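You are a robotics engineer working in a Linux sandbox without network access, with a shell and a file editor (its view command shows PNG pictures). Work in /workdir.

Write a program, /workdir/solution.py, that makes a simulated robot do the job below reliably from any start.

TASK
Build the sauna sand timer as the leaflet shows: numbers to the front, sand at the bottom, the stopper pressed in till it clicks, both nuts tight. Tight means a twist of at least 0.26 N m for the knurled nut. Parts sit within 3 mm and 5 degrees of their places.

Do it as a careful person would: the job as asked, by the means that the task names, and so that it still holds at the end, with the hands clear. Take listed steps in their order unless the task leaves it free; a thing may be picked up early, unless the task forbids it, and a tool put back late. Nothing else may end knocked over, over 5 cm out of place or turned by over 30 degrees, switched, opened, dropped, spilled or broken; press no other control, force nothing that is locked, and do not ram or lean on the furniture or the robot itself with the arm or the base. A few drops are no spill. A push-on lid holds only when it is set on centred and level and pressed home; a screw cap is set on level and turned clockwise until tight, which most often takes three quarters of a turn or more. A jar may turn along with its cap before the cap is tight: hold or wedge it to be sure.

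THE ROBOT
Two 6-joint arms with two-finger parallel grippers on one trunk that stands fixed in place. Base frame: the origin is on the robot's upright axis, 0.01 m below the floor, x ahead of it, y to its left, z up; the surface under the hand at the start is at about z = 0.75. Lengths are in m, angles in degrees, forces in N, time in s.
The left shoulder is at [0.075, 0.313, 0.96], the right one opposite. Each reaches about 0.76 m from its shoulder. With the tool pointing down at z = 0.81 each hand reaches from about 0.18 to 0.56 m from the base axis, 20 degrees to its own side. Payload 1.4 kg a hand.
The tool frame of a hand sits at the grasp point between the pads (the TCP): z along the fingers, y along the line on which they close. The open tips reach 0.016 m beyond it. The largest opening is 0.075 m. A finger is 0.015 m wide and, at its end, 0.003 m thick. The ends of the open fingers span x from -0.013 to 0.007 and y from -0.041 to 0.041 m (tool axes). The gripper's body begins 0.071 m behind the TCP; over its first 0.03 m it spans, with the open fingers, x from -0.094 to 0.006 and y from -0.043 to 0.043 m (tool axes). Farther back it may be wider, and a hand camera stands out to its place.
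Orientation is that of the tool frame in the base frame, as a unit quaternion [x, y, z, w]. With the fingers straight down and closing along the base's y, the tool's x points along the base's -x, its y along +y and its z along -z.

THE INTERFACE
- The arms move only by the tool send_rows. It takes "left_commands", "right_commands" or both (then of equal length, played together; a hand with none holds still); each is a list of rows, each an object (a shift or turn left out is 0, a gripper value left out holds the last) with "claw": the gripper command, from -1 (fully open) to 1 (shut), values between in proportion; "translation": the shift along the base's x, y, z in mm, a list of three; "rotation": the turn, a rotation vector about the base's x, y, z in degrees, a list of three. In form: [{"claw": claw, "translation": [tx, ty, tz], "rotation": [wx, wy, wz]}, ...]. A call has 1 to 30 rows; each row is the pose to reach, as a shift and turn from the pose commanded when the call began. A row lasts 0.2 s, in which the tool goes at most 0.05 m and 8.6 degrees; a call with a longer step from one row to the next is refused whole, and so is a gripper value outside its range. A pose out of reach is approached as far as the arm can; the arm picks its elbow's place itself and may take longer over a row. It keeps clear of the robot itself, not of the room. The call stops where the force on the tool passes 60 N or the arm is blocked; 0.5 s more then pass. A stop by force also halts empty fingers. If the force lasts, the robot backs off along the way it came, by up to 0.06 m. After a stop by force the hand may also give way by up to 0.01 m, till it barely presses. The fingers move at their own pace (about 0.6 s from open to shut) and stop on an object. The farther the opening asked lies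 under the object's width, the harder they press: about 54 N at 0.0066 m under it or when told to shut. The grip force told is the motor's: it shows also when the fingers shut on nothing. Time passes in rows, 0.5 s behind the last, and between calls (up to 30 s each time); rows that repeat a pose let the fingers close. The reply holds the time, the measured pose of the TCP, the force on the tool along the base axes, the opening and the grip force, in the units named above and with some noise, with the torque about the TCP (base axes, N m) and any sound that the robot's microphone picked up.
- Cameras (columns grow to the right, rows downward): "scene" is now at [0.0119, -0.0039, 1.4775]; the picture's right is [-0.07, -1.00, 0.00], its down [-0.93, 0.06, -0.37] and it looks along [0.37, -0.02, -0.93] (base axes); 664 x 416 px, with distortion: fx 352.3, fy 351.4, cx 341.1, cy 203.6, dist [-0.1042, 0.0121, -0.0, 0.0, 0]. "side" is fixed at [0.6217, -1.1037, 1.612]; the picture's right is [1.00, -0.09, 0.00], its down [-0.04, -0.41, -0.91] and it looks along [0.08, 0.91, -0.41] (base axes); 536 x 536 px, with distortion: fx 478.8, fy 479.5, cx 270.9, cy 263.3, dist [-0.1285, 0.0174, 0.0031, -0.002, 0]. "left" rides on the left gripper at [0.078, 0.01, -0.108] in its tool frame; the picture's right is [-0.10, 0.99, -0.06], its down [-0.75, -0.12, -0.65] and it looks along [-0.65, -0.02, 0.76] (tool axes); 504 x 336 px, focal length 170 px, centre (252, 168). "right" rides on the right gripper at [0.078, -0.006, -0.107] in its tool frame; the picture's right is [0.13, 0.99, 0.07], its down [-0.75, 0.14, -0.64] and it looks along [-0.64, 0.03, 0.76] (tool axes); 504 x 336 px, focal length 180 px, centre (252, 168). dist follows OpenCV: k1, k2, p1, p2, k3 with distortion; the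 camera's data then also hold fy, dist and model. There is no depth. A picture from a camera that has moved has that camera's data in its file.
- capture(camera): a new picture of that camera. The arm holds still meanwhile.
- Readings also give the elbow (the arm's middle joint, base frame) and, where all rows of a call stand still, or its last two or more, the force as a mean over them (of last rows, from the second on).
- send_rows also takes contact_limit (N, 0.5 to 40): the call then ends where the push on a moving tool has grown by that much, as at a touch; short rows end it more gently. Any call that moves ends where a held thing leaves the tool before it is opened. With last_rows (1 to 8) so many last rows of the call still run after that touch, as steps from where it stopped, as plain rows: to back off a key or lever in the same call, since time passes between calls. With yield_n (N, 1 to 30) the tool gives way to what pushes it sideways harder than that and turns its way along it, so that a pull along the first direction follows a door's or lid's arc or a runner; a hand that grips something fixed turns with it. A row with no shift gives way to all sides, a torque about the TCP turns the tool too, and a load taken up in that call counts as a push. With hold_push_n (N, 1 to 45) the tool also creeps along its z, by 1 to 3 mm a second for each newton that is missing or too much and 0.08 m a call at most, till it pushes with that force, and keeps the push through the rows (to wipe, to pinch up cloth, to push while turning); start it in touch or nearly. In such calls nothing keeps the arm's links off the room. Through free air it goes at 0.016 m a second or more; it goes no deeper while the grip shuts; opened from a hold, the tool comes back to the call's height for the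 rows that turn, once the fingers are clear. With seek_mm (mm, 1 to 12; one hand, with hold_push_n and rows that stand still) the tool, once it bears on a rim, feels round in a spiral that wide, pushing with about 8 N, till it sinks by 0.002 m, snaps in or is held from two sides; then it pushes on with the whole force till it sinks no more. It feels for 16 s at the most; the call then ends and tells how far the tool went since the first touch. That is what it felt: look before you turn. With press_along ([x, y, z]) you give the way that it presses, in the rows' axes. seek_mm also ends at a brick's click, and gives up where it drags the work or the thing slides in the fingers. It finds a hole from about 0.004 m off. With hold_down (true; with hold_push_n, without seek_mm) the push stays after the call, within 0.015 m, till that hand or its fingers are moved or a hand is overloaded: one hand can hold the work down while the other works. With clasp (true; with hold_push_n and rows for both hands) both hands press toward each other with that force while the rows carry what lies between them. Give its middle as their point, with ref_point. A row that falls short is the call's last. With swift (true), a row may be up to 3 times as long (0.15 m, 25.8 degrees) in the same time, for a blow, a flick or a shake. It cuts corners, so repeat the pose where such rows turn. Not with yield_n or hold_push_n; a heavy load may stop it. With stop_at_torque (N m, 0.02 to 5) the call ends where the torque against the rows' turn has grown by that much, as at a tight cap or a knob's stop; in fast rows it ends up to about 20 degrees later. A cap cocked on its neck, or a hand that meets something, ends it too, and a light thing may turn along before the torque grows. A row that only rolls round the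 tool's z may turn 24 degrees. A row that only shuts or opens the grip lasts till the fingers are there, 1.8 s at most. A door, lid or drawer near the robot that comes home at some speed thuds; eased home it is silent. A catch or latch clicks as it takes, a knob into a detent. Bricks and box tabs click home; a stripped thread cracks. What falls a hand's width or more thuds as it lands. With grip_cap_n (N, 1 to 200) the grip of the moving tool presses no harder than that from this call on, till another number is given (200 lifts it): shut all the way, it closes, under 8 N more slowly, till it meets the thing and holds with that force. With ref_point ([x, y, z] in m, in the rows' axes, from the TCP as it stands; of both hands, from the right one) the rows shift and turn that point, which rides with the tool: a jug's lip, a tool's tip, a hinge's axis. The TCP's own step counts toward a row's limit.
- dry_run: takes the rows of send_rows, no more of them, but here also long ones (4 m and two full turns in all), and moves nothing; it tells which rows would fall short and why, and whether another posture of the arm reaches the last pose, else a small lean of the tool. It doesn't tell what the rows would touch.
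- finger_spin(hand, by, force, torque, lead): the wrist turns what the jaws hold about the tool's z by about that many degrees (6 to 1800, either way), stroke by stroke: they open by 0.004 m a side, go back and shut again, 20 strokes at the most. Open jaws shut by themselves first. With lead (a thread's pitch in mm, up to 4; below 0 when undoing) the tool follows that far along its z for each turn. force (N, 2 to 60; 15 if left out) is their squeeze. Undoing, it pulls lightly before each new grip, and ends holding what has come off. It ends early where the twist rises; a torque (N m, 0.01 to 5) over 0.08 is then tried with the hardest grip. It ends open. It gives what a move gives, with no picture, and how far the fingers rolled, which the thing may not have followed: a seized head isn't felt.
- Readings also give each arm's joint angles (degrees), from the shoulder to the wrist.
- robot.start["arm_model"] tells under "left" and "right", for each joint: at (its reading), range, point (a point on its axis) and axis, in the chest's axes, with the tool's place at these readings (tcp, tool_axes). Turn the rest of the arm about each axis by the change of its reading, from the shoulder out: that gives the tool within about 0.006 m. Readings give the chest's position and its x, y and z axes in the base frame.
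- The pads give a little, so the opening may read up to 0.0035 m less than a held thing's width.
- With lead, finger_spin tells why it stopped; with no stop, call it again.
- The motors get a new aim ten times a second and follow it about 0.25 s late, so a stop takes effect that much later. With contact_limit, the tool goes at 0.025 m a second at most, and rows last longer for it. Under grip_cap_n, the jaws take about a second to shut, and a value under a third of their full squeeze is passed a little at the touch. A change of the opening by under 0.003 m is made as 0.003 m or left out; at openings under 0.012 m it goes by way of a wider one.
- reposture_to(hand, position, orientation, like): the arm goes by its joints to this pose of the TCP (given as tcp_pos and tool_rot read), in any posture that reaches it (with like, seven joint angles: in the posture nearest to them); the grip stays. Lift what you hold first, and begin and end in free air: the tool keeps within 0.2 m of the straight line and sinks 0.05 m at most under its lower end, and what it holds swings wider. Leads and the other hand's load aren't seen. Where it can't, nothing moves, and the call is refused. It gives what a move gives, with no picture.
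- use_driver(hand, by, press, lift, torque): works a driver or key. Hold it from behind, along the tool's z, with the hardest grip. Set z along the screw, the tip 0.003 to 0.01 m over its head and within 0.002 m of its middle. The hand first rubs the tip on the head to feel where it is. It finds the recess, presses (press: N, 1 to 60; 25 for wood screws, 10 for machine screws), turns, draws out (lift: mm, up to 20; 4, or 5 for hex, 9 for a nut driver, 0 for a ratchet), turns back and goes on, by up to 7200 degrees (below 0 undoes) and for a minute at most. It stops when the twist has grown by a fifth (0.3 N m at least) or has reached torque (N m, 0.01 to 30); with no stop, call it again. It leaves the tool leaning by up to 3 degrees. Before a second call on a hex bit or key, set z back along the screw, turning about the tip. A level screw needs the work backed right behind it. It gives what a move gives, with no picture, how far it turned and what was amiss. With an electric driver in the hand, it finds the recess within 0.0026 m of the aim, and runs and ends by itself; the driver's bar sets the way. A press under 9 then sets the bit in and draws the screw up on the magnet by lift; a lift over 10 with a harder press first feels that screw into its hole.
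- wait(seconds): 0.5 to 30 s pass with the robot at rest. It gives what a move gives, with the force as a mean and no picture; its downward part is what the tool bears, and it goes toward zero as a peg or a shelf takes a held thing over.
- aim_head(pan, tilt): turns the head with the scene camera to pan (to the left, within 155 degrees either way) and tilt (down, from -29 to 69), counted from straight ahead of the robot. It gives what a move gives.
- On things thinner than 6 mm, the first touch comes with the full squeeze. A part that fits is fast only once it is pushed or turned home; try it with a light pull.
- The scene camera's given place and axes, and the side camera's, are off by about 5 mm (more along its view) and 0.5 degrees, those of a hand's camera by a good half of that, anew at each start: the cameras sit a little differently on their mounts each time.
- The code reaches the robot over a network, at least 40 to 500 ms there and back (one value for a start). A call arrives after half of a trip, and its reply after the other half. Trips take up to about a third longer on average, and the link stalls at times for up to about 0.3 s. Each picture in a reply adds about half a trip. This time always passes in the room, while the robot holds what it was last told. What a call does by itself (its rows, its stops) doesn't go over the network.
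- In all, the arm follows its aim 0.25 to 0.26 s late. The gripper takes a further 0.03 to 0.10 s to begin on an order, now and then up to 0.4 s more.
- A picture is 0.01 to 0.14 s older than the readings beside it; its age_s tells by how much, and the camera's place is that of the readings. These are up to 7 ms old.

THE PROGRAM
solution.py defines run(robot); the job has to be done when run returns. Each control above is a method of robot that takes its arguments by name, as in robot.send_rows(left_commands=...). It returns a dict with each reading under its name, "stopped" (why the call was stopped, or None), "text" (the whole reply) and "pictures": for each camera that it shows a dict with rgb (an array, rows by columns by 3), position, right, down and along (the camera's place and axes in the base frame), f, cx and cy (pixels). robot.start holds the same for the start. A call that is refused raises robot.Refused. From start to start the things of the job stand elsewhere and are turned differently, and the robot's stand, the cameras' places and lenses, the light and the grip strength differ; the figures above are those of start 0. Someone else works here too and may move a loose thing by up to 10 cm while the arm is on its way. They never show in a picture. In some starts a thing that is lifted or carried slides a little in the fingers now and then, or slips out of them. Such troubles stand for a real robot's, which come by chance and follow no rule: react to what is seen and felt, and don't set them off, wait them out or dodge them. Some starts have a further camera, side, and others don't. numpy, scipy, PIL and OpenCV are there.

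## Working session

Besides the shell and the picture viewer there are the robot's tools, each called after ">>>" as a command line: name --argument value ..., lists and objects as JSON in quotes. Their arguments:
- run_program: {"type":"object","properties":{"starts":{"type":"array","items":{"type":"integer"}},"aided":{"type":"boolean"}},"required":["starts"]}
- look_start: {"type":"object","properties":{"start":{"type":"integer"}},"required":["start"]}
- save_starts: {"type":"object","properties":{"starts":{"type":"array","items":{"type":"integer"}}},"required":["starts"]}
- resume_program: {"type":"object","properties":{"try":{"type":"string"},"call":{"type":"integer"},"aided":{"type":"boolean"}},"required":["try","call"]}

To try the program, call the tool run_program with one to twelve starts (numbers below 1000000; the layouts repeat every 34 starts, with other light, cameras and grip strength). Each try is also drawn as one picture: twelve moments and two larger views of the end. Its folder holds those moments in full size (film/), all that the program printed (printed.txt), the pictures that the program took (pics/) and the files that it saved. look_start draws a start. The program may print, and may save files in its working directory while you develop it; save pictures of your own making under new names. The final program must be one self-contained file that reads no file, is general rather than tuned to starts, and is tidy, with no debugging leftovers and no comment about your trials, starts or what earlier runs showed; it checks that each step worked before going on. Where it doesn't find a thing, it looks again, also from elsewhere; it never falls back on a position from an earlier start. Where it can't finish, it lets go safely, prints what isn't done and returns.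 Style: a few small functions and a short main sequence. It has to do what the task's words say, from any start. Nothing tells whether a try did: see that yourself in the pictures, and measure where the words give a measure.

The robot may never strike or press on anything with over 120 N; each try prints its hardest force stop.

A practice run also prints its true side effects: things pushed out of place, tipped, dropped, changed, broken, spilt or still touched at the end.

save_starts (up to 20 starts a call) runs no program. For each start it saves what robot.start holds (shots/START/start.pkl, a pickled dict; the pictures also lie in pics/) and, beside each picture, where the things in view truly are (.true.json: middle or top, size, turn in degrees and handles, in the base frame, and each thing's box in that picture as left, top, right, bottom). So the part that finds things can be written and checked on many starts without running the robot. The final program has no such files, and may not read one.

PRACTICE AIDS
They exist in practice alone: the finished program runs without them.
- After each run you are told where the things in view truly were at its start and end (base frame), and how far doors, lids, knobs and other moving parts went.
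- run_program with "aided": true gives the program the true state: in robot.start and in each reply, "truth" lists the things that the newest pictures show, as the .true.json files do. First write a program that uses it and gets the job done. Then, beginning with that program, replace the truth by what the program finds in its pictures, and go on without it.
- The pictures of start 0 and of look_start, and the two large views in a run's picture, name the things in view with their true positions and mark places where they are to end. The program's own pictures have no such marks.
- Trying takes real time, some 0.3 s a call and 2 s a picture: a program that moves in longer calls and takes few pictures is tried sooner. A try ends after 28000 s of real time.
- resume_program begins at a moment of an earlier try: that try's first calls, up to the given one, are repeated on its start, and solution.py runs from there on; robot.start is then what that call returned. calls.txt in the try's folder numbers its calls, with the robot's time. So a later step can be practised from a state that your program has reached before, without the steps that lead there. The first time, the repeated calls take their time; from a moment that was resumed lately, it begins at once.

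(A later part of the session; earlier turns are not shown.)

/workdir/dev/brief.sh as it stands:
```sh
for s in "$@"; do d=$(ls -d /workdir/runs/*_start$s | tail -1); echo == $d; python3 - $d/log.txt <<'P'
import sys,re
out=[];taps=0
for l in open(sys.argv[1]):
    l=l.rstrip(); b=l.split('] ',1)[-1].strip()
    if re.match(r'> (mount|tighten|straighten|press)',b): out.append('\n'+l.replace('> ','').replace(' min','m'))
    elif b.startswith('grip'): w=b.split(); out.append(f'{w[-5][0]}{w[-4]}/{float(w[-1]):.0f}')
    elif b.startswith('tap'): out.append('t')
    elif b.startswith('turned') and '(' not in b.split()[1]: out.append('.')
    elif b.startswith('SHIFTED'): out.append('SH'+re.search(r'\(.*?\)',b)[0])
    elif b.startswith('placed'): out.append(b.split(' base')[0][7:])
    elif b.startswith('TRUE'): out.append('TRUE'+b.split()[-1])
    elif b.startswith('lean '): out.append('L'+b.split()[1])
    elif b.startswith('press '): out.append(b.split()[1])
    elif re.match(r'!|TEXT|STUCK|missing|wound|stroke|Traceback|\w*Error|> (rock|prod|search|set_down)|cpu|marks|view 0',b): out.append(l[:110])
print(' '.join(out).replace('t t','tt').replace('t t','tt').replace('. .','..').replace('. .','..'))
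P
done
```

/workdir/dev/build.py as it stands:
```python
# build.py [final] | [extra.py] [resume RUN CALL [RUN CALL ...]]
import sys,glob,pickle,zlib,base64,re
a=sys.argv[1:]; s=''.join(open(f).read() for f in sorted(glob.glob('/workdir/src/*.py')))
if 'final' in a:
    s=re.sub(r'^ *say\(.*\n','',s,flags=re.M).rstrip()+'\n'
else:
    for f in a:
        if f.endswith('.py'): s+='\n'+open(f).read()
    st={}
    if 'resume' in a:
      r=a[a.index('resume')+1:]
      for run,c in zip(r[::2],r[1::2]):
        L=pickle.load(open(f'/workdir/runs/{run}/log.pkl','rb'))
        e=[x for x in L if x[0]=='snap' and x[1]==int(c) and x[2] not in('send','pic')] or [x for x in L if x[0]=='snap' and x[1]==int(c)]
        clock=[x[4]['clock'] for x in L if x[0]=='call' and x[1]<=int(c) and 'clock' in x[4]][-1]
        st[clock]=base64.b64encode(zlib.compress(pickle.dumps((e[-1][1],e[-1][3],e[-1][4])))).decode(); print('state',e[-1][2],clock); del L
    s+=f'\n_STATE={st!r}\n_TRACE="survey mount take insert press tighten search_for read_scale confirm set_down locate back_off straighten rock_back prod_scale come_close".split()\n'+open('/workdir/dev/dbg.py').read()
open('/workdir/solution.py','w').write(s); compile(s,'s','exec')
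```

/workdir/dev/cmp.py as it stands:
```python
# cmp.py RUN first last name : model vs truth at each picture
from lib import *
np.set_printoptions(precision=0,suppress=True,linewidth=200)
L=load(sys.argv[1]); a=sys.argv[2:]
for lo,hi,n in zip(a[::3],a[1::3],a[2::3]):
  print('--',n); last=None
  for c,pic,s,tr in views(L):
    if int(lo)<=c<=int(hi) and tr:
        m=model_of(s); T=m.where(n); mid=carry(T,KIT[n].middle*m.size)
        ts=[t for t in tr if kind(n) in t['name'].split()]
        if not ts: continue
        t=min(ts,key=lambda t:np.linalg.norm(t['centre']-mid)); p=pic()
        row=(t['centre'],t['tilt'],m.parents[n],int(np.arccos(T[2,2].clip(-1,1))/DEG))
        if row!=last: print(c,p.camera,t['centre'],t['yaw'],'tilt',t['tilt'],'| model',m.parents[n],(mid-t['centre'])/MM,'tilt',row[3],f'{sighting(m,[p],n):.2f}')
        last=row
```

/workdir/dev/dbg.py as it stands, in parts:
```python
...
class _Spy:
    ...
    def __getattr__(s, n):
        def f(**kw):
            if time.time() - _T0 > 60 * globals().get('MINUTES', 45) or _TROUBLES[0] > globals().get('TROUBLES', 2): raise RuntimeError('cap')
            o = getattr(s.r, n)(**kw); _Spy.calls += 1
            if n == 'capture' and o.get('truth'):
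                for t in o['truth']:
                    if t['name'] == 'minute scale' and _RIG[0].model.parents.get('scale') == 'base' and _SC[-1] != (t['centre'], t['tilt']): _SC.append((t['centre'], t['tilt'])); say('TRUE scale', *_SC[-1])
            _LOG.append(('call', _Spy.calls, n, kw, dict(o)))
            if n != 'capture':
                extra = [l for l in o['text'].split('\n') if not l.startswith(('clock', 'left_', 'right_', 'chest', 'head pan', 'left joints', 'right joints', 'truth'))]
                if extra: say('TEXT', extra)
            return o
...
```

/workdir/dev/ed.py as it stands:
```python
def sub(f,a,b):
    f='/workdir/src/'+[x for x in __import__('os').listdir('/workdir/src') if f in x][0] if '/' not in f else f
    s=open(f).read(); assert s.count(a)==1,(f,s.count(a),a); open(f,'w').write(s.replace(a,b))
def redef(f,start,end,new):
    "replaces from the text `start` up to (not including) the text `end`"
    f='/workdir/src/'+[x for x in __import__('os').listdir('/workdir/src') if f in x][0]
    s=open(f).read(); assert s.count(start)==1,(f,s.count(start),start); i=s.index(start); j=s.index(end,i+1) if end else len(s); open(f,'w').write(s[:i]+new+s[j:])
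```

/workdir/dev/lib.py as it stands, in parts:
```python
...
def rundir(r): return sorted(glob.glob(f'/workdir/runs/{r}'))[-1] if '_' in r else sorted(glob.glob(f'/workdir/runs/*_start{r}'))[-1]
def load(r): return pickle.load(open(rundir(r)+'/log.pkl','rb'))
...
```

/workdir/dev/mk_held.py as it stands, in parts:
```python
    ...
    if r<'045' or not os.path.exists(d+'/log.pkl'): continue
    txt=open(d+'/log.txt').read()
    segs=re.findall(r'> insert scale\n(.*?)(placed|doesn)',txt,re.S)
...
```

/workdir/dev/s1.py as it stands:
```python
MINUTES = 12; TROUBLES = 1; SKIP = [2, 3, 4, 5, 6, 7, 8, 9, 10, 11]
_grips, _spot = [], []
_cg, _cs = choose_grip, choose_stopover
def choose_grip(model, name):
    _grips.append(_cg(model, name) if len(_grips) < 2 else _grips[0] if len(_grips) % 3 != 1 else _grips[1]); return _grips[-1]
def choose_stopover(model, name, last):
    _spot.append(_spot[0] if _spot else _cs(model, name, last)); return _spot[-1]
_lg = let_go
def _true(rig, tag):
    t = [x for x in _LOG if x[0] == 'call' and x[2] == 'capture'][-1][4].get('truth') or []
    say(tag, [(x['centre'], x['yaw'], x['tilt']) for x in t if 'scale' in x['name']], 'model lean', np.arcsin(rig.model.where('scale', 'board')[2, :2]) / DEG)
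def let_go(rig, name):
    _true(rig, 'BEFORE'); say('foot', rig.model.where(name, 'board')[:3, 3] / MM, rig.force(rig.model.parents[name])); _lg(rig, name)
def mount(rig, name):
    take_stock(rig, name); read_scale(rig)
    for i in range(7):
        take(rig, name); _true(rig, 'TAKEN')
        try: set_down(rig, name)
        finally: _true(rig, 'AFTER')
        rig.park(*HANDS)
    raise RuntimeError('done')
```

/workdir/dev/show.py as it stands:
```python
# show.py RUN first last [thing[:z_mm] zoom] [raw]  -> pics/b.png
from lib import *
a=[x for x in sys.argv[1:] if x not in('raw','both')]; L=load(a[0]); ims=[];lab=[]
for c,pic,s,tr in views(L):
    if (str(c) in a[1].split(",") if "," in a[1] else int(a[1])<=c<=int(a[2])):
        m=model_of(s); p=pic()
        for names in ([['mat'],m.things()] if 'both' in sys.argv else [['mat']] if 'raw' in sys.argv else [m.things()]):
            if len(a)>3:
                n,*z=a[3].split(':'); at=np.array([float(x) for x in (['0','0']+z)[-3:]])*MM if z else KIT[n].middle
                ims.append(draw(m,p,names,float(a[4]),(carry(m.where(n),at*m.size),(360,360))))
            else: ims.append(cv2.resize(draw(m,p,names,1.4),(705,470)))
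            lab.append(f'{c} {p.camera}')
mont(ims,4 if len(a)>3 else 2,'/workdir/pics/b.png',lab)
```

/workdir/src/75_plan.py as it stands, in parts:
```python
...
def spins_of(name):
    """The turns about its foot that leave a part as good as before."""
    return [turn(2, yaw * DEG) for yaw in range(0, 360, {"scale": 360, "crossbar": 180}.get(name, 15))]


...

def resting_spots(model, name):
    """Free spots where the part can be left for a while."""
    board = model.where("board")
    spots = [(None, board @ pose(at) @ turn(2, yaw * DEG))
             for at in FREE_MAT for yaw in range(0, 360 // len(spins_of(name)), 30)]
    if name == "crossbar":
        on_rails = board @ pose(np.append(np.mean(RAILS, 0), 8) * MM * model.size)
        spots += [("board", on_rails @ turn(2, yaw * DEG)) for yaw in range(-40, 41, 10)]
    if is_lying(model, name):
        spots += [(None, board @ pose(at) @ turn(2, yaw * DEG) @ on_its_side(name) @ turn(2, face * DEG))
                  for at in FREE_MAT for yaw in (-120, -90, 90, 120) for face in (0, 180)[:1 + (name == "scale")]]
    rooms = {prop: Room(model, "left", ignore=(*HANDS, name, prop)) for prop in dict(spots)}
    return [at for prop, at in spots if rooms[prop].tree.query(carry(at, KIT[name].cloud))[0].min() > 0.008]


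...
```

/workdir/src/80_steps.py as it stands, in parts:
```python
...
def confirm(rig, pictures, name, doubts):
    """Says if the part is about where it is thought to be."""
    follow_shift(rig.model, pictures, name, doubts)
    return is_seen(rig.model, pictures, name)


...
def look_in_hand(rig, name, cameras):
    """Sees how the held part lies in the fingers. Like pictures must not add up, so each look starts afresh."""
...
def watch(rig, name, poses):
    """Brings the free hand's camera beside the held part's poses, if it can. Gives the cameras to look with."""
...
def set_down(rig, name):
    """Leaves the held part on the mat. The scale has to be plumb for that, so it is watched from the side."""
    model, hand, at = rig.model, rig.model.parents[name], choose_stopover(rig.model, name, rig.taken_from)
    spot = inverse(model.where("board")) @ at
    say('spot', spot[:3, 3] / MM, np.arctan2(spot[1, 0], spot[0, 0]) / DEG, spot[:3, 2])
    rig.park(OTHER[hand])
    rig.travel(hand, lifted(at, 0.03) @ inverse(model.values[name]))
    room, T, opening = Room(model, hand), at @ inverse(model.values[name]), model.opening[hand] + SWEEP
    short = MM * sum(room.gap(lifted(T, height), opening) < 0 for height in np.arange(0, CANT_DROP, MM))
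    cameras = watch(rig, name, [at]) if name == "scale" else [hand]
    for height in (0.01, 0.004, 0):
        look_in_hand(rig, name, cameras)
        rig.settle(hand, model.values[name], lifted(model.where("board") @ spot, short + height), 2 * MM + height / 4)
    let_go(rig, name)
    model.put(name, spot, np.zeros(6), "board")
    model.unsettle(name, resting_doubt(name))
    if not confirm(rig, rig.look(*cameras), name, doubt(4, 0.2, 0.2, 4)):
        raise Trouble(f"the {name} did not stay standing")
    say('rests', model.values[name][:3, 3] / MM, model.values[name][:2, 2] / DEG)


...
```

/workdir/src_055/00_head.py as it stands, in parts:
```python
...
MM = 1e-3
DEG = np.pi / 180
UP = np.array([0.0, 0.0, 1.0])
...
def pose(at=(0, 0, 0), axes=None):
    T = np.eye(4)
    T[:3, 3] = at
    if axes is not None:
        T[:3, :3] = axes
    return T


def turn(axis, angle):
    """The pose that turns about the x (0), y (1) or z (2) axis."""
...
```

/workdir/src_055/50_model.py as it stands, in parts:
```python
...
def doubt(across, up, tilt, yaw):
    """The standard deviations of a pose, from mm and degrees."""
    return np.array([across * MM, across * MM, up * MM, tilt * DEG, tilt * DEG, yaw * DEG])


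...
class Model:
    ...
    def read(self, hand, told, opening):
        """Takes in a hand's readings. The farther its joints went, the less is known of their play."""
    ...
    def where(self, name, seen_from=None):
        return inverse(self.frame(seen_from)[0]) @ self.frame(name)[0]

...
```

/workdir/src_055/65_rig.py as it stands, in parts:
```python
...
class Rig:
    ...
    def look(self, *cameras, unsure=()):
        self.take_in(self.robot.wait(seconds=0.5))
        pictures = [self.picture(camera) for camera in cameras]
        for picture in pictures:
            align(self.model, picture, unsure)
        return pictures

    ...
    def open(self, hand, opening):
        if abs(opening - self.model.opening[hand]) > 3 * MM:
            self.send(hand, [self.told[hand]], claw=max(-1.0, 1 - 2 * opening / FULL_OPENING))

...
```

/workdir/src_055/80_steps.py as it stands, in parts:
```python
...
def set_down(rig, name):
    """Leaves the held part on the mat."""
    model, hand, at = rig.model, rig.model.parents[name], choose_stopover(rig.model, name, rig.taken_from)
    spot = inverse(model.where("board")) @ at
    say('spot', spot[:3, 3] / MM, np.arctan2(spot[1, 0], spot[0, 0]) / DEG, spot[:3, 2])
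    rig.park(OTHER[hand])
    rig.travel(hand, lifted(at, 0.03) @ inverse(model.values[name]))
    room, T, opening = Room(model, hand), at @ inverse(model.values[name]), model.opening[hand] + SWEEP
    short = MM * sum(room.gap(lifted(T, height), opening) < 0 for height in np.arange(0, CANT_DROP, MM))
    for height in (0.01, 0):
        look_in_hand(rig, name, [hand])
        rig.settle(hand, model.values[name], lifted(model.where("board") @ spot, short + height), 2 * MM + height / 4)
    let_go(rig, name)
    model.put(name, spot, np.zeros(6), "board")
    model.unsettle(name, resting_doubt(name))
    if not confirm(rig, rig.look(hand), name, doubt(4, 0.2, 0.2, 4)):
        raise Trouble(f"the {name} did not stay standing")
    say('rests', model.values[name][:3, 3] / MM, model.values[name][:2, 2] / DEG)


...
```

View /workdir/pics/b.png

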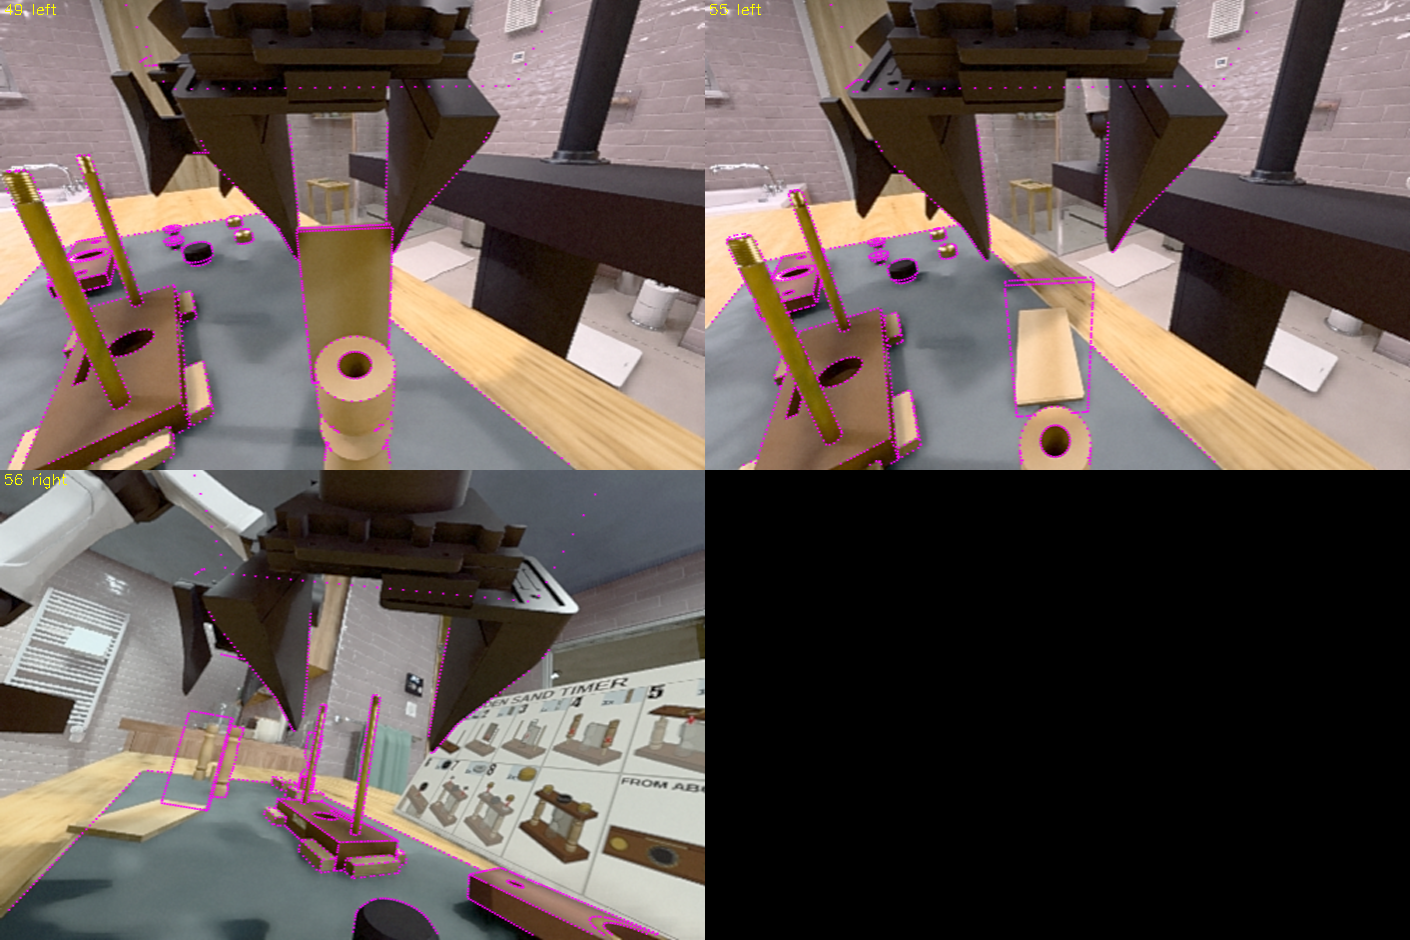

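```bash
cd /workdir/dev; export OMP_NUM_THREADS=1 OPENBLAS_NUM_THREADS=1; cat > x9.py <<'E'
from lib import *
np.set_printoptions(precision=1,suppress=True,linewidth=200)
for r in sys.argv[1:]:
    txt=open(rundir(r)+'/log.txt').read()
    ev=re.findall(r'\[(\d+)\] > set_down scale.*?\[(\d+)\] (rests|! set_down scale the (?:scale|left|right))',txt,re.S)
    if not ev: continue
    L=load(r); caps=[e for e in L if e[0]=='call' and e[2]=='capture' and e[4].get('truth')]
    for a,b,res in ev:
        if 'left' in res or 'right' in res: continue
        def tr(lo,hi,n): return [t for e in caps if lo<=e[1]<=hi for t in e[4]['truth'] if t['name']==n]
        try: s0=tr(int(a),int(b)-2,'minute scale')[-1]; s1=tr(int(b)-1,int(b),'minute scale')[-1]
        except IndexError: continue
        sp=min(tr(0,int(b)-2,'spindle'),key=lambda t:np.linalg.norm(np.subtract(t['centre'],s0['centre'])))
        n=turn(2,s0['yaw']*DEG)[:3,1]; k=max(sp['size'])/.1
        d0,d1=(np.subtract(s['centre'],sp['centre'])@n/MM/k for s in(s0,s1))
        print(r,res[:5],'front in' if d0>0 else 'back in','before: mid %.1f tilt %d foot %.1f'%(abs(d0),s0['tilt'],abs(d0)+.925*s0['tilt']),'after: mid %.1f tilt %d'%(abs(d1),s1['tilt']),'aside %.0f'%(np.subtract(s0['centre'],sp['centre'])@np.cross(n,UP)/MM),s0['size'])
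    del L
E
python x9.py $(ls ../runs | grep "^0\(4[5-9]\|5[015]\)")
```

```text
045_start46 rests back in before: mid 20.6 tilt 5 foot 25.2 after: mid 19.4 tilt 7 aside -1 [0.049, 0.005, 0.104]
046_start48 rests back in before: mid 20.2 tilt 5 foot 24.8 after: mid 18.3 tilt 6 aside -1 [0.047, 0.005, 0.1]
048_start40 rests front in before: mid 22.1 tilt 7 foot 28.6 after: mid 17.3 tilt 12 aside -1 [0.046, 0.005, 0.099]
048_start80 rests back in before: mid 19.6 tilt 5 foot 24.2 after: mid 17.6 tilt 6 aside -1 [0.049, 0.005, 0.104]
050_start50 rests front in before: mid 22.8 tilt 7 foot 29.3 after: mid 18.2 tilt 7 aside 0 [0.05, 0.005, 0.105]
050_start53 rests back in before: mid 19.4 tilt 5 foot 24.0 after: mid 18.4 tilt 7 aside -0 [0.049, 0.005, 0.104]
050_start53 ! set back in before: mid 26.4 tilt 6 foot 31.9 after: mid 24.7 tilt 90 aside -3 [0.049, 0.005, 0.104]
051_start37 rests back in before: mid 20.5 tilt 5 foot 25.1 after: mid 19.3 tilt 8 aside -0 [0.046, 0.005, 0.098]
051_start37 rests back in before: mid 20.5 tilt 6 foot 26.1 after: mid 21.5 tilt 11 aside -1 [0.046, 0.005, 0.098]
051_start38 rests back in before: mid 21.8 tilt 4 foot 25.5 after: mid 18.6 tilt 7 aside 1 [0.046, 0.005, 0.098]
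051_start39 rests front in before: mid 22.7 tilt 7 foot 29.2 after: mid 20.6 tilt 9 aside -1 [0.048, 0.005, 0.103]
051_start41 rests back in before: mid 17.8 tilt 5 foot 22.4 after: mid 17.7 tilt 6 aside 1 [0.048, 0.005, 0.102]
055_start114 rests back in before: mid 19.4 tilt 4 foot 23.1 after: mid 18.0 tilt 5 aside -2 [0.049, 0.005, 0.104]
055_start114 ! set back in before: mid 23.9 tilt 6 foot 29.4 after: mid 21.5 tilt 90 aside 1 [0.049, 0.005, 0.104]
055_start37 rests back in before: mid 16.1 tilt 6 foot 21.7 after: mid 17.2 tilt 5 aside -1 [0.046, 0.005, 0.098]
055_start37 rests back in before: mid 24.2 tilt 6 foot 29.7 after: mid 18.8 tilt 7 aside -1 [0.046, 0.005, 0.098]
055_start37 rests front in before: mid 18.3 tilt 5 foot 22.9 after: mid 17.2 tilt 5 aside 0 [0.046, 0.005, 0.098]
055_start43 ! set front in before: mid 23.3 tilt 7 foot 29.8 after: mid 4.4 tilt 90 aside -1 [0.047, 0.005, 0.101]
055_start56 ! set front in before: mid 25.3 tilt 6 foot 30.9 after: mid 8.5 tilt 90 aside 1 [0.05, 0.005, 0.106]
055_start73 rests front in before: mid 21.6 tilt 7 foot 28.1 after: mid 19.7 tilt 9 aside 1 [0.048, 0.005, 0.103]
055_start74 rests front in before: mid 21.4 tilt 7 foot 27.9 after: mid 18.7 tilt 10 aside -1 [0.046, 0.005, 0.099]
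```

```bash
cd /workdir/dev; export OMP_NUM_THREADS=1 OPENBLAS_NUM_THREADS=1; cp x9.py leans.py
cat > /tmp/e.py <<'E'
from ed import *
redef('plan','def resting_spots','    if name == "crossbar":\n        on_rails','''def resting_spots(model, name):
    """Free spots where the part can be left for a while. The scale topples unless it leans lightly on a spindle."""
    board, spots = model.where("board"), []
    if name == "scale":
        spots += [(post, model.where(post) @ turn(2, yaw * DEG) @ pose((0, 0.0235 * side * model.size, 0.3 * MM))
                   @ turn(0, 5 * side * DEG)) for post in ("spindle 1", "spindle 2") if model.where(post)[2, 2] > 0.99
                  for yaw in range(0, 360, 30) for side in (1, -1)]
    else:
        spots += [(None, board @ pose(at) @ turn(2, yaw * DEG))
                  for at in FREE_MAT for yaw in range(0, 360 // len(spins_of(name)), 30)]
''')
sub('steps','''    cameras = watch(rig, name, [at]) if name == "scale" else [hand]
    for height in (0.01, 0.004, 0):
        look_in_hand(rig, name, cameras)
''','''    for height in (0.01, 0):
        look_in_hand(rig, name, [hand, "scene"])
''')
sub('steps','''    """Leaves the held part on the mat. The scale has to be plumb for that, so it is watched from the side."""''','''    """Leaves the held part on the mat."""''')
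sub('steps','''    if not confirm(rig, rig.look(*cameras), name, doubt(4, 0.2, 0.2, 4)):''','''    if not confirm(rig, rig.look(hand), name, doubt(4, 0.2, 0.2, 4)):''')
E
PYTHONPATH=. python /tmp/e.py; sed -i 's/TROUBLES = 1/TROUBLES = 0/; s/range(7)/range(5)/' s1.py; python build.py s1.py
```

```text
(no output)
```

>>> run_program --starts '[43,56,114,37]' --aided true

```text
start 43: the program ran to its end; ended at 124 s after 61 calls; force stops 0; side effects: none; picture: runs/057_start43/film.png
truly, at the start (base frame, m): minute scale middle [0.556, 0.349, 0.812], turned 99.0 degrees; sand glass middle [0.572, 0.246, 0.816], turned -147.0 degrees; spindle middle [0.412, 0.338, 0.807], turned 20.0 degrees; spindle middle [0.443, 0.21, 0.807], turned -105.0 degrees; timer crossbar middle [0.649, -0.185, 0.774], turned -101.0 degrees; timer washer middle [0.552, -0.171, 0.769], turned -74.0 degrees; timer washer middle [0.563, -0.237, 0.769], turned -87.0 degrees; rubber stopper middle [0.507, -0.102, 0.77], turned 179.0 degrees; knurled nut middle [0.475, -0.154, 0.768], turned -72.0 degrees; knurled nut middle [0.473, -0.254, 0.768], turned -176.0 degrees
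truly, at the end (base frame, m): minute scale middle [0.416, 0.139, 0.762], turned -21.0 degrees; sand glass middle [0.572, 0.246, 0.816], turned -147.0 degrees; spindle middle [0.412, 0.338, 0.807], turned 20.0 degrees; spindle middle [0.443, 0.21, 0.807], turned -105.0 degrees; timer crossbar middle [0.649, -0.185, 0.774], turned -101.0 degrees; timer washer middle [0.552, -0.171, 0.769], turned -74.0 degrees; timer washer middle [0.563, -0.237, 0.769], turned -87.0 degrees; rubber stopper middle [0.507, -0.102, 0.77], turned 179.0 degrees; knurled nut middle [0.475, -0.154, 0.768], turned -72.0 degrees; knurled nut middle [0.473, -0.254, 0.768], turned -176.0 degrees; sand timer kit board middle [0.517, 0.054, 0.768], turned -81.0 degrees; timer base middle [0.548, 0.059, 0.829], turned -81.0 degrees; timer leaflet middle [0.837, 0.13, 0.881], turned -70.0 degrees
Scale: the scale is no longer there.
.get('TROUBLES', 2): raise RuntimeError('cap')
                                                                                                             ^^^^^^^^^^^^^^^^^^^^^^^^^
RuntimeError: cap

start 56: the program ran to its end; ended at 318 s after 163 calls; force stops 0; side effects: none; picture: runs/057_start56/film.png
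truly, at the start (base frame, m): minute scale middle [0.669, 0.215, 0.807], turned 83.0 degrees; sand glass middle [0.656, 0.106, 0.812], turned 65.0 degrees; spindle middle [0.521, 0.244, 0.802], turned 66.0 degrees; spindle middle [0.51, 0.146, 0.802], turned -67.0 degrees; timer crossbar middle [0.595, -0.316, 0.767], turned 59.0 degrees; timer washer middle [0.517, -0.308, 0.762], turned 68.0 degrees; timer washer middle [0.509, -0.378, 0.762], turned -96.0 degrees; rubber stopper middle [0.479, -0.175, 0.764], turned -176.0 degrees; knurled nut middle [0.455, -0.287, 0.761], turned -112.0 degrees; knurled nut middle [0.436, -0.361, 0.761], turned -130.0 degrees
truly, at the end (base frame, m): minute scale middle [0.511, 0.162, 0.805], turned -9.0 degrees; sand glass middle [0.656, 0.106, 0.812], turned 65.0 degrees; spindle middle [0.521, 0.244, 0.802], turned 66.0 degrees; spindle middle [0.51, 0.146, 0.802], turned -68.0 degrees; timer crossbar middle [0.595, -0.316, 0.767], turned 59.0 degrees; timer washer middle [0.517, -0.308, 0.762], turned 68.0 degrees; timer washer middle [0.509, -0.378, 0.762], turned -96.0 degrees; rubber stopper middle [0.479, -0.175, 0.764], turned -176.0 degrees; knurled nut middle [0.455, -0.287, 0.761], turned -112.0 degrees; knurled nut middle [0.436, -0.361, 0.761], turned -130.0 degrees

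    ~~~~~^^^^^^^^^^^
  File "solution.py", line 2247, in f
    try: r = g(*a, **k)
             ~^^^^^^^^^
  File "solution.py", line 2198, in mount
    raise RuntimeError('done')
RuntimeError: done

start 114: the program ran to its end; ended at 315 s after 163 calls; force stops 0; side effects: none; picture: runs/057_start114/film.png
truly, at the start (base frame, m): minute scale middle [0.554, 0.362, 0.811], turned 99.0 degrees; sand glass middle [0.571, 0.255, 0.816], turned 73.0 degrees; spindle middle [0.399, 0.344, 0.806], turned -130.0 degrees; spindle middle [0.438, 0.215, 0.806], turned -127.0 degrees; timer crossbar middle [0.634, -0.139, 0.772], turned 102.0 degrees; timer washer middle [0.552, -0.175, 0.768], turned 118.0 degrees; timer washer middle [0.565, -0.243, 0.768], turned 98.0 degrees; rubber stopper middle [0.516, -0.108, 0.769], turned -38.0 degrees; knurled nut middle [0.458, -0.16, 0.766], turned -44.0 degrees; knurled nut middle [0.469, -0.244, 0.766], turned -160.0 degrees
truly, at the end (base frame, m): minute scale middle [0.439, 0.197, 0.809], turned 10.0 degrees; sand glass middle [0.571, 0.255, 0.816], turned 73.0 degrees; spindle middle [0.399, 0.344, 0.806], turned -130.0 degrees; spindle middle [0.438, 0.215, 0.806], turned -127.0 degrees; timer crossbar middle [0.634, -0.139, 0.772], turned 102.0 degrees; timer washer middle [0.552, -0.175, 0.768], turned 118.0 degrees; timer washer middle [0.565, -0.243, 0.768], turned 98.0 degrees; rubber stopper middle [0.516, -0.108, 0.769], turned -38.0 degrees; knurled nut middle [0.458, -0.16, 0.766], turned -44.0 degrees; knurled nut middle [0.469, -0.244, 0.766], turned -160.0 degrees

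    ~~~~~^^^^^^^^^^^
  File "solution.py", line 2247, in f
    try: r = g(*a, **k)
             ~^^^^^^^^^
  File "solution.py", line 2198, in mount
    raise RuntimeError('done')
RuntimeError: done

start 37: the program ran to its end; ended at 119 s after 50 calls; force stops 0; side effects: none; picture: runs/057_start37/film.png
truly, at the start (base frame, m): minute scale middle [0.596, 0.372, 0.811], turned 86.0 degrees; sand glass middle [0.591, 0.27, 0.815], turned 57.0 degrees; spindle middle [0.476, 0.381, 0.806], turned 88.0 degrees; spindle middle [0.443, 0.274, 0.806], turned 76.0 degrees; timer crossbar middle [0.566, -0.108, 0.774], turned -57.0 degrees; timer washer middle [0.483, -0.123, 0.769], turned 92.0 degrees; timer washer middle [0.479, -0.189, 0.769], turned 62.0 degrees; rubber stopper middle [0.456, -0.002, 0.77], turned -92.0 degrees; knurled nut middle [0.414, -0.134, 0.768], turned -28.0 degrees; knurled nut middle [0.397, -0.17, 0.768], turned 163.0 degrees
truly, at the end (base frame, m): minute scale middle [0.455, 0.333, 0.777], turned 164.0 degrees; sand glass middle [0.591, 0.27, 0.815], turned 57.0 degrees; spindle middle [0.509, 0.456, 0.765], turned -161.0 degrees; spindle middle [0.443, 0.274, 0.806], turned 76.0 degrees; timer crossbar middle [0.566, -0.108, 0.774], turned -57.0 degrees; timer washer middle [0.483, -0.123, 0.769], turned 92.0 degrees; timer washer middle [0.479, -0.189, 0.769], turned 62.0 degrees; rubber stopper middle [0.456, -0.002, 0.77], turned -92.0 degrees; knurled nut middle [0.414, -0.134, 0.768], turned -28.0 degrees; knurled nut middle [0.397, -0.17, 0.768], turned 163.0 degrees; sand timer kit board middle [0.497, 0.099, 0.768], turned -94.0 degrees; timer base middle [0.527, 0.097, 0.828],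 turned -94.0 degrees; timer leaflet middle [0.819, 0.183, 0.881], turned -107.0 degrees; sauna pail kit board middle [0.492, 0.1, 0.492], turned -94.0 degrees
Scale: the scale did not stay standing.
.get('TROUBLES', 2): raise RuntimeError('cap')
                                                                                                             ^^^^^^^^^^^^^^^^^^^^^^^^^
RuntimeError: cap
```

```bash
cd /workdir/dev; export OMP_NUM_THREADS=1 OPENBLAS_NUM_THREADS=1; python leans.py $(ls ../runs | grep "^057") | cut -d'[' -f1; grep -h "SHIFTED\|!" ../runs/057_*/log.txt | cut -c1-80 | tr '\n' ' '
```

```text
057_start114 rests back in before: mid 17.6 tilt 5 foot 22.2 after: mid 18.4 tilt 6 aside 0 
057_start114 rests back in before: mid 20.6 tilt 5 foot 25.2 after: mid 17.6 tilt 6 aside -1 
057_start114 rests back in before: mid 18.3 tilt 4 foot 22.0 after: mid 16.8 tilt 5 aside -2 
057_start114 rests back in before: mid 18.4 tilt 4 foot 22.1 after: mid 17.0 tilt 4 aside -1 
057_start114 rests back in before: mid 21.0 tilt 6 foot 26.5 after: mid 18.5 tilt 6 aside 2 
057_start37 ! set back in before: mid 16.1 tilt 5 foot 20.7 after: mid 64.6 tilt 71 aside 1 
057_start43 rests back in before: mid 17.4 tilt 4 foot 21.1 after: mid 80.0 tilt 90 aside -1 
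057_start56 rests front in before: mid 20.4 tilt 6 foot 25.9 after: mid 18.4 tilt 7 aside 1 
057_start56 rests front in before: mid 17.3 tilt 5 foot 21.9 after: mid 16.1 tilt 4 aside 0 
057_start56 rests front in before: mid 18.2 tilt 6 foot 23.8 after: mid 17.4 tilt 6 aside 0 
057_start56 rests front in before: mid 19.2 tilt 6 foot 24.8 after: mid 17.4 tilt 6 aside 0 
057_start56 rests front in before: mid 16.3 tilt 5 foot 20.9 after: mid 15.9 tilt 4 aside 0 
[23] SHIFTED scale (-0.2 -1.4 -0.6) (-1.9 0.2 3.9) [41] SHIFTED scale (-0.1 -0.2 2.9) (0.7 -1.2 0.8) [57] SHIFTED scale (-3.0 -1.3 -1.9) (-0.2 0.4 -3.1) [139] SHIFTED scale (-3.3 -1.1 -1.8) (-0.3 0.5 -3.1) [148] SHIFTED scale (-0.7 0.1 1.1) (0.2 0.3 0.0) [152] SHIFTED scale (-0.3 0.0 0.4) (-2.2 -0.9 -0.3) [27] SHIFTED scale (-0.1 3.0 0.2) (-0.4 0.3 2.1) [50] ! set_down scale the scale did not stay standing [50] ! mount scale the scale did not stay standing [23] SHIFTED scale (-0.5 -1.4 0.2) (-0.9 0.2 4.5) [36] SHIFTED scale (-3.6 -0.1 1.3) (-0.1 -2.7 0.0) [51] SHIFTED scale (7.6 -3.8 -0.1) (1.0 -8.0 3.0) [58] SHIFTED scale (-4.6 -4.8 -0.2) (-0.9 0.7 -8.5) [61] ! take scale the scale is no longer there [61] ! mount scale the scale is no longer there [23] SHIFTED scale (-0.2 -0.1 -0.2) (-1.0 0.2 1.8) [27] SHIFTED scale (0.3 1.1 0.3) (-0.7 -0.1 0.2) 
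```

```bash
cd /workdir/dev; export OMP_NUM_THREADS=1 OPENBLAS_NUM_THREADS=1; grep -n "PARTS\|\"base\"" ../src/*.py | cut -c8-170; sh brief.sh 74 | cut -c1-900; grep -n -m40 -A0 "STUCK\|lower" ../runs/055_start74/log.txt | tail -1; awk '/> insert spindle 2/{f=1} f' ../runs/055_start74/log.txt | head -60 | cut -c1-120
```

```text
30_kit.py:81:    "base": base_shape(),
55_find.py:15:         "nut": 0.45, "base": 0.45}
70_survey.py:19:        model.put("base", pose(np.array((*JIG, 0)) * MM * model.size), doubt(1.5, 0, 0, 0.5), "board")
70_survey.py:21:        if is_seen(model, [picture], "base"):
75_plan.py:6:PARTS = {
75_plan.py:52:    return model.where("base") @ pose(np.array(PARTS[name].place) * MM * model.size + height * UP)
75_plan.py:57:    return (PARTS[name].rim - PARTS[name].place[2]) * MM * model.size
75_plan.py:62:    offset = (0, -0.015, 0.03) if PARTS[name].rim == BASE_TOP else (0, 0, 0.02)
75_plan.py:63:    return [place_of(model, name, PARTS[name].slack * MM) @ turn(2, -FIRST_TURN * (kind(name) == "nut")),
80_steps.py:70:    for name in PARTS:
80_steps.py:153:    rig.shut(hand, PARTS[name].squeeze)
80_steps.py:200:    model, hand, slack = rig.model, rig.model.parents[name], PARTS[name].slack * MM
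80_steps.py:262:        model.loosen("base", NUDGED)
80_steps.py:303:    place = inverse(model.where("base")) @ place_of(model, name, rim if kind(name) == "nut" else 0) @ spin
80_steps.py:304:    model.put(name, place, doubt(0.5, 1.5, 0.7, 0.3), "base")
80_steps.py:305:    model.loosen("base", NUDGED)
80_steps.py:307:            or confirm(rig, rig.look(come_close(rig, name, model.where("base")[:3, 1])), name, SETTLING))
80_steps.py:318:        if model.parents[name] == "base":
85_finish.py:46:    model.loosen("base", NUDGED)
85_finish.py:116:        model.loosen("base", NUDGED)
87_scale.py:6:    place = inverse(model.where("base")) @ place_of(model, "scale")
87_scale.py:9:        trial.put("scale", place @ turn(0, lean), doubt(0.4, 0.3, 1.5, 0.5) * (1, 1, 1, 1, 0.1, 1), "base")
87_scale.py:40:    model, base = rig.model, rig.model.where("base")
87_scale.py:56:    model.loosen("base", NUDGED)
87_scale.py:63:        lean = lean_of_scale(rig, come_close(rig, name, model.where("base")[:3, 0]))
87_scale.py:66:        if lean < 0 and model.parents["crossbar"] == "base":
== /workdir/runs/055_start74

[16] mount scale 0.6m [23] marks 1.0 0.02 0.01 l0.29/74 [37] > set_down scale [57] marks -1.0 0.01 0.13 r0.74/26 t TRUE2 True (0.6 20.2 8.2) (-0.3 1.3) 
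[95] straighten scale 4.1m L1.68 
[98] mount glass 4.2m l0.93/42 t True (-0.5 -3.5 8.6) (0.4 -0.1) 
[138] mount spindle 1 6.1m r0.96/42 t [173] STUCK 106.53 (0.2 -0.5 3.4) [178] STUCK 105.13 (2.5 -0.4 2.4) [182] STUCK 104.47 (1.7 -0.1 3.0) TRUE6 True (55.9 -2.5 19.8) (-0.2 0.3) 
[196] mount spindle 2 9.5m l0.96/50 TRUE6 t [232] STUCK 13.61 (-3.2 3.7 8.7) [238] STUCK 14.31 (-2.5 2.6 6.9) [240] STUCK 15.9 (1.5 -1.3 2.3) [245] STUCK 17.41 (-1.1 1.0 0.5) [250] STUCK 17.4 (-0.3 -0.9 0.9) [255] STUCK 15.62 (1.7 -1.0 2.6) [261] STUCK 14.43 (-2.9 1.3 3.9) [266] STUCK 15.01 (0.4 -0.2 2.8) t [276] STUCK 13.52 (-4.1 2.3 9.1) [282] STUCK 14.3 (-2.6 2.4 5.5) [285] STUCK 15.21 (2.0 -0.3 3.5) [290] STUCK 17.21 (0.3 0.5 1.2) [295] STUCK 15.91 (0.9 -0.7 1.2) [298] STUCK 15.7 (2.1 -0.7 2.1) [304] STUCK 14.52 (-2.2 2.1 5.1) [306] STUCK 15.81 (0.6 -1.0 2.1) t [316] STUCK 13.52 (-2.5 2.9 8.5) [322] STUCK 13.91 (-3.4 0.6 4.3) [325] STUCK 15.1 (0.2 0.7 2.5) [331] STUCK 14.22 (-1.2 2.5 4.0) [336] STUCK 14.71 (0.3 -0.4 1.3) [338] STUCK 15.62 (1.5 -0.1 2.6) [343] STUCK 18.9 (-0.1 -0.3 0.9) [348] STUCK 15.31 (1.5 -0.9 2.3) t [358] STUCK 15.12 (-4.1 2.3 8.2) [363] STUCK 16.31 (-1.2 0.0 1.4
219:[240]    lower (1.5 -1.2 15.9) -1.48 (1.5 -1.3 2.3)
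[214] > insert spindle 2
[215] view 3.62
[217]    settle (2.3 -1.2 4.5) (-0.2 -0.7 -0.2) (-0.0 0.2 0.3 0.2 -0.1 0.2)
[220] held (-3.2 0.1 -1.6) (-0.2 -0.1 0.2) at (-2.7 -1.5 133.8)
[220] sight spindle 2 0.38 0.41 34.64 35.53
[221]    settle (0.6 -0.9 -4.6) (-0.1 0.2 0.1) (-0.0 -0.0 0.1 0.6 -0.0 0.1)
[222]    settle (0.4 -0.3 -0.3) (-0.2 0.0 -0.1) (0.0 -0.1 0.1 0.7 0.1 0.1)
[224] TRUE scale [0.586, -0.025, 0.814] 6
[225] held (-2.3 -0.2 -2.7) (0.4 2.1 -0.3) at (-0.7 -1.1 121.9)
[225] sight spindle 2 0.36 0.35 30.74 28.69
[226] tap (0.0 0.0 0.0) (-1.0 -0.3 -1.5) (0.1 0.4 0.1) (2.3 0.2 0.9)
[227]    lower (-0.7 -0.4 109.8) 9.17 (1.2 -0.6 1.2)
[228]    lower (-0.6 -0.6 102.8) 11.1 (0.3 -0.1 0.2)
[229]    lower (0.5 -0.8 77.2) 12.47 (0.9 0.5 0.7)
[230]    lower (0.7 -1.2 50.7) 12.94 (0.8 -0.8 0.6)
[231]    lower (1.1 -1.1 23.7) 12.93 (-0.1 0.1 1.1)
[232]    lower (2.7 -1.9 13.6) 26.5 (-3.2 3.7 8.7)
[232] STUCK 13.61 (-3.2 3.7 8.7)
[234]    lower (1.7 -1.6 18.1) 1.48 (-1.8 1.0 0.2)
[235]    lower (1.7 -1.6 18.1) 4.46 (-1.0 -0.1 0.6)
[236]    lower (1.7 -1.5 17.0) 6.37 (-0.4 1.4 -0.1)
[237]    lower (1.7 -1.6 15.1) 7.47 (-1.1 1.2 1.3)
[238]    lower (2.4 -1.7 14.3) 15.61 (-2.5 2.6 6.9)
[238] STUCK 14.31 (-2.5 2.6 6.9)
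[240]    lower (1.5 -1.2 15.9) -1.48 (1.5 -1.3 2.3)
[240] STUCK 15.9 (1.5 -1.3 2.3)
[242]    lower (1.5 -1.0 18.0) -1.01 (-1.4 1.7 -0.1)
[243]    lower (1.3 -0.9 17.7) 1.71 (-1.6 0.3 0.4)
[244]    lower (1.5 -0.9 17.7) 4.68 (-0.4 -0.7 0.2)
[245]    lower (1.9 -1.1 17.4) 7.36 (-1.1 1.0 0.5)
[245] STUCK 17.41 (-1.1 1.0 0.5)
[247]    lower (1.4 -0.9 17.7) -2.72 (0.1 -0.4 -0.4)
[248]    lower (1.4 -0.9 17.5) 0.07 (1.0 0.0 -0.4)
[249]    lower (1.7 -1.0 17.6) 3.15 (1.0 -0.6 -0.4)
[250]    lower (2.1 -1.2 17.4) 5.92 (-0.3 -0.9 0.9)
[250] STUCK 17.4 (-0.3 -0.9 0.9)
[252]    lower (1.8 -1.0 16.7) -3.73 (3.0 -2.2 -0.6)
[253]    lower (1.6 -0.9 15.9) -1.55 (2.7 0.5 1.5)
[254]    lower (1.6 -1.0 15.7) 1.22 (1.5 -0.6 1.3)
[255]    lower (1.8 -0.9 15.6) 4.09 (1.7 -1.0 2.6)
[255] STUCK 15.62 (1.7 -1.0 2.6)
[257]    lower (1.7 -0.9 20.3) 1.7 (-1.4 0.7 0.0)
[258]    lower (1.7 -0.9 20.1) 4.49 (-0.9 1.2 0.4)
[259]    lower (1.9 -1.0 18.7) 6.08 (-1.0 1.1 0.6)
[260]    lower (2.1 -1.1 15.9) 6.29 (-2.5 2.1 0.6)
[261]    lower (2.8 -1.0 14.4) 13.74 (-2.9 1.3 3.9)
[261] STUCK 14.43 (-2.9 1.3 3.9)
[263]    lower (1.5 -0.7 16.0) -1.45 (1.4 -1.6 0.2)
[264]    lower (1.4 -1.0 15.8) 1.3 (2.3 -1.5 1.9)
[265]    lower (1.4 -1.0 15.5) 3.99 (0.8 -0.4 1.7)
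[266]    lower (1.7 -1.5 15.0) 6.45 (0.4 -0.2 2.8)
[266] STUCK 15.01 (0.4 -0.2 2.8)
[270] tap (-0.4 0.4 0.0) (-0.2 -0.3 0.1) (-0.3 0.0 0.0) (1.2 0.0 0.7)
[271]    lower (0.1 -0.5 111.7) 11.15 (0.2 0.7 0.2)
[272]    lower (0.3 -0.6 104.5) 12.91 (0.6 0.5 0.1)
[273]    lower (-0.0 -0.9 76.3) 11.7 (-1.7 0.4 0.9)
[274]    lower (0.9 -0.8 51.6) 14.01 (0.8 -0.4 1.0)
[275]    lower (1.0 -0.5 24.5) 13.92 (0.3 0.7 1.8)
[276]    lower (2.4 -1.8 13.5) 27.37 (-4.1 2.3 9.1)
[276] STUCK 13.52 (-4.1 2.3 9.1)
```

```bash
cd /workdir/dev; export OMP_NUM_THREADS=1 OPENBLAS_NUM_THREADS=1; awk '/> mount spindle 2/{f=1} f' ../runs/055_start74/log.txt | grep -v "lower\|STUCK\|tap\|confirm" | head -32 | cut -c1-120; python cmp.py 055_start74 196 700 "spindle 2" | head -12; python show.py 055_start74 "213,219,220,225," 0 "spindle 2" 2 both
```

```text
[196] > mount spindle 2 9.5 min
[202] > take spindle 2
[202] grip spindle 2 left 0.96 0.96 19.55 50.0
[206] sight spindle 2 0.7 0.71 50.52 51.01
[207]    settle (-0.8 -0.2 -1.6) (0.2 -0.0 -0.1) (-0.1 -0.2 -0.3 0.4 -0.1 0.1)
[209] sight spindle 2 0.77 0.78 51.29 51.33
[210]    settle (-0.4 0.4 1.0) (0.1 0.3 0.1) (-0.1 -0.0 -0.1 -0.1 -0.2 0.0)
[211] width 19.55 17.6 21.5
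[214] held (-5.3 -0.7 3.4) (0.6 -3.2 -0.5) at (-226.0 -60.2 13.3)
[214] sight spindle 2 0.39 0.41 20.48 21.25
[214] spin 0.75
[214] > insert spindle 2
[215] view 3.62
[217]    settle (2.3 -1.2 4.5) (-0.2 -0.7 -0.2) (-0.0 0.2 0.3 0.2 -0.1 0.2)
[220] held (-3.2 0.1 -1.6) (-0.2 -0.1 0.2) at (-2.7 -1.5 133.8)
[220] sight spindle 2 0.38 0.41 34.64 35.53
[221]    settle (0.6 -0.9 -4.6) (-0.1 0.2 0.1) (-0.0 -0.0 0.1 0.6 -0.0 0.1)
[222]    settle (0.4 -0.3 -0.3) (-0.2 0.0 -0.1) (0.0 -0.1 0.1 0.7 0.1 0.1)
[224] TRUE scale [0.586, -0.025, 0.814] 6
[225] held (-2.3 -0.2 -2.7) (0.4 2.1 -0.3) at (-0.7 -1.1 121.9)
[225] sight spindle 2 0.36 0.35 30.74 28.69
[433]    settle (3.2 -0.9 9.0) (-0.0 -0.9 0.3) (-0.1 0.0 0.8 0.3 -0.2 0.1)
[434]    settle (4.8 -1.9 8.9) (-0.8 -1.4 0.1) (-0.0 0.4 0.9 0.8 -0.2 0.1)
[435]    settle (-8.8 3.8 -13.2) (0.8 2.2 0.1) (-0.0 0.2 0.2 0.4 -0.1 -0.1)
[436]    settle (-3.5 3.4 -7.0) (0.8 1.1 -0.2) (0.0 -0.1 0.0 -0.0 -0.1 0.1)
[437]    settle (6.1 -2.5 9.7) (-0.6 -1.3 0.2) (0.1 -0.0 0.9 -0.0 -0.2 0.0)
[438]    settle (-4.5 1.6 -5.1) (0.5 0.8 -0.2) (0.0 -0.0 0.4 -0.2 -0.2 0.1)
[440] TRUE scale [0.579, -0.027, 0.814] 4
[441] held (-3.1 -0.4 -1.1) (0.6 1.1 -0.5) at (-1.4 -3.9 119.6)
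[441] sight spindle 2 0.35 0.39 30.33 33.71
[649]    settle (-1.6 -0.1 -2.5) (0.1 0.5 -0.0) (-0.0 -0.1 0.4 -0.3 -0.1 0.1)
[651] TRUE scale [0.588, -0.027, 0.814] 6
-- spindle 2
196 left [0.451, 0.231, 0.804] 66.0 tilt 0 | model board [-5.  3.  0.] tilt 0 nan
214 left [0.447, 0.234, 0.823] 64.0 tilt 1 | model left [-2.  2. 13.] tilt 2 0.39
219 left [0.55, 0.023, 0.941] 33.0 tilt 3 | model left [-2.  2. 15.] tilt 2 0.26
224 left [0.551, 0.022, 0.929] 33.0 tilt 0 | model left [-2.  3. 15.] tilt 2 0.23
440 left [0.544, 0.025, 0.927] 33.0 tilt 11 | model left [ 1.  1. 15.] tilt 0 0.34
651 left [0.545, 0.025, 0.928] 33.0 tilt 9 | model left [ 2.  1. 14.] tilt 0 0.33
```

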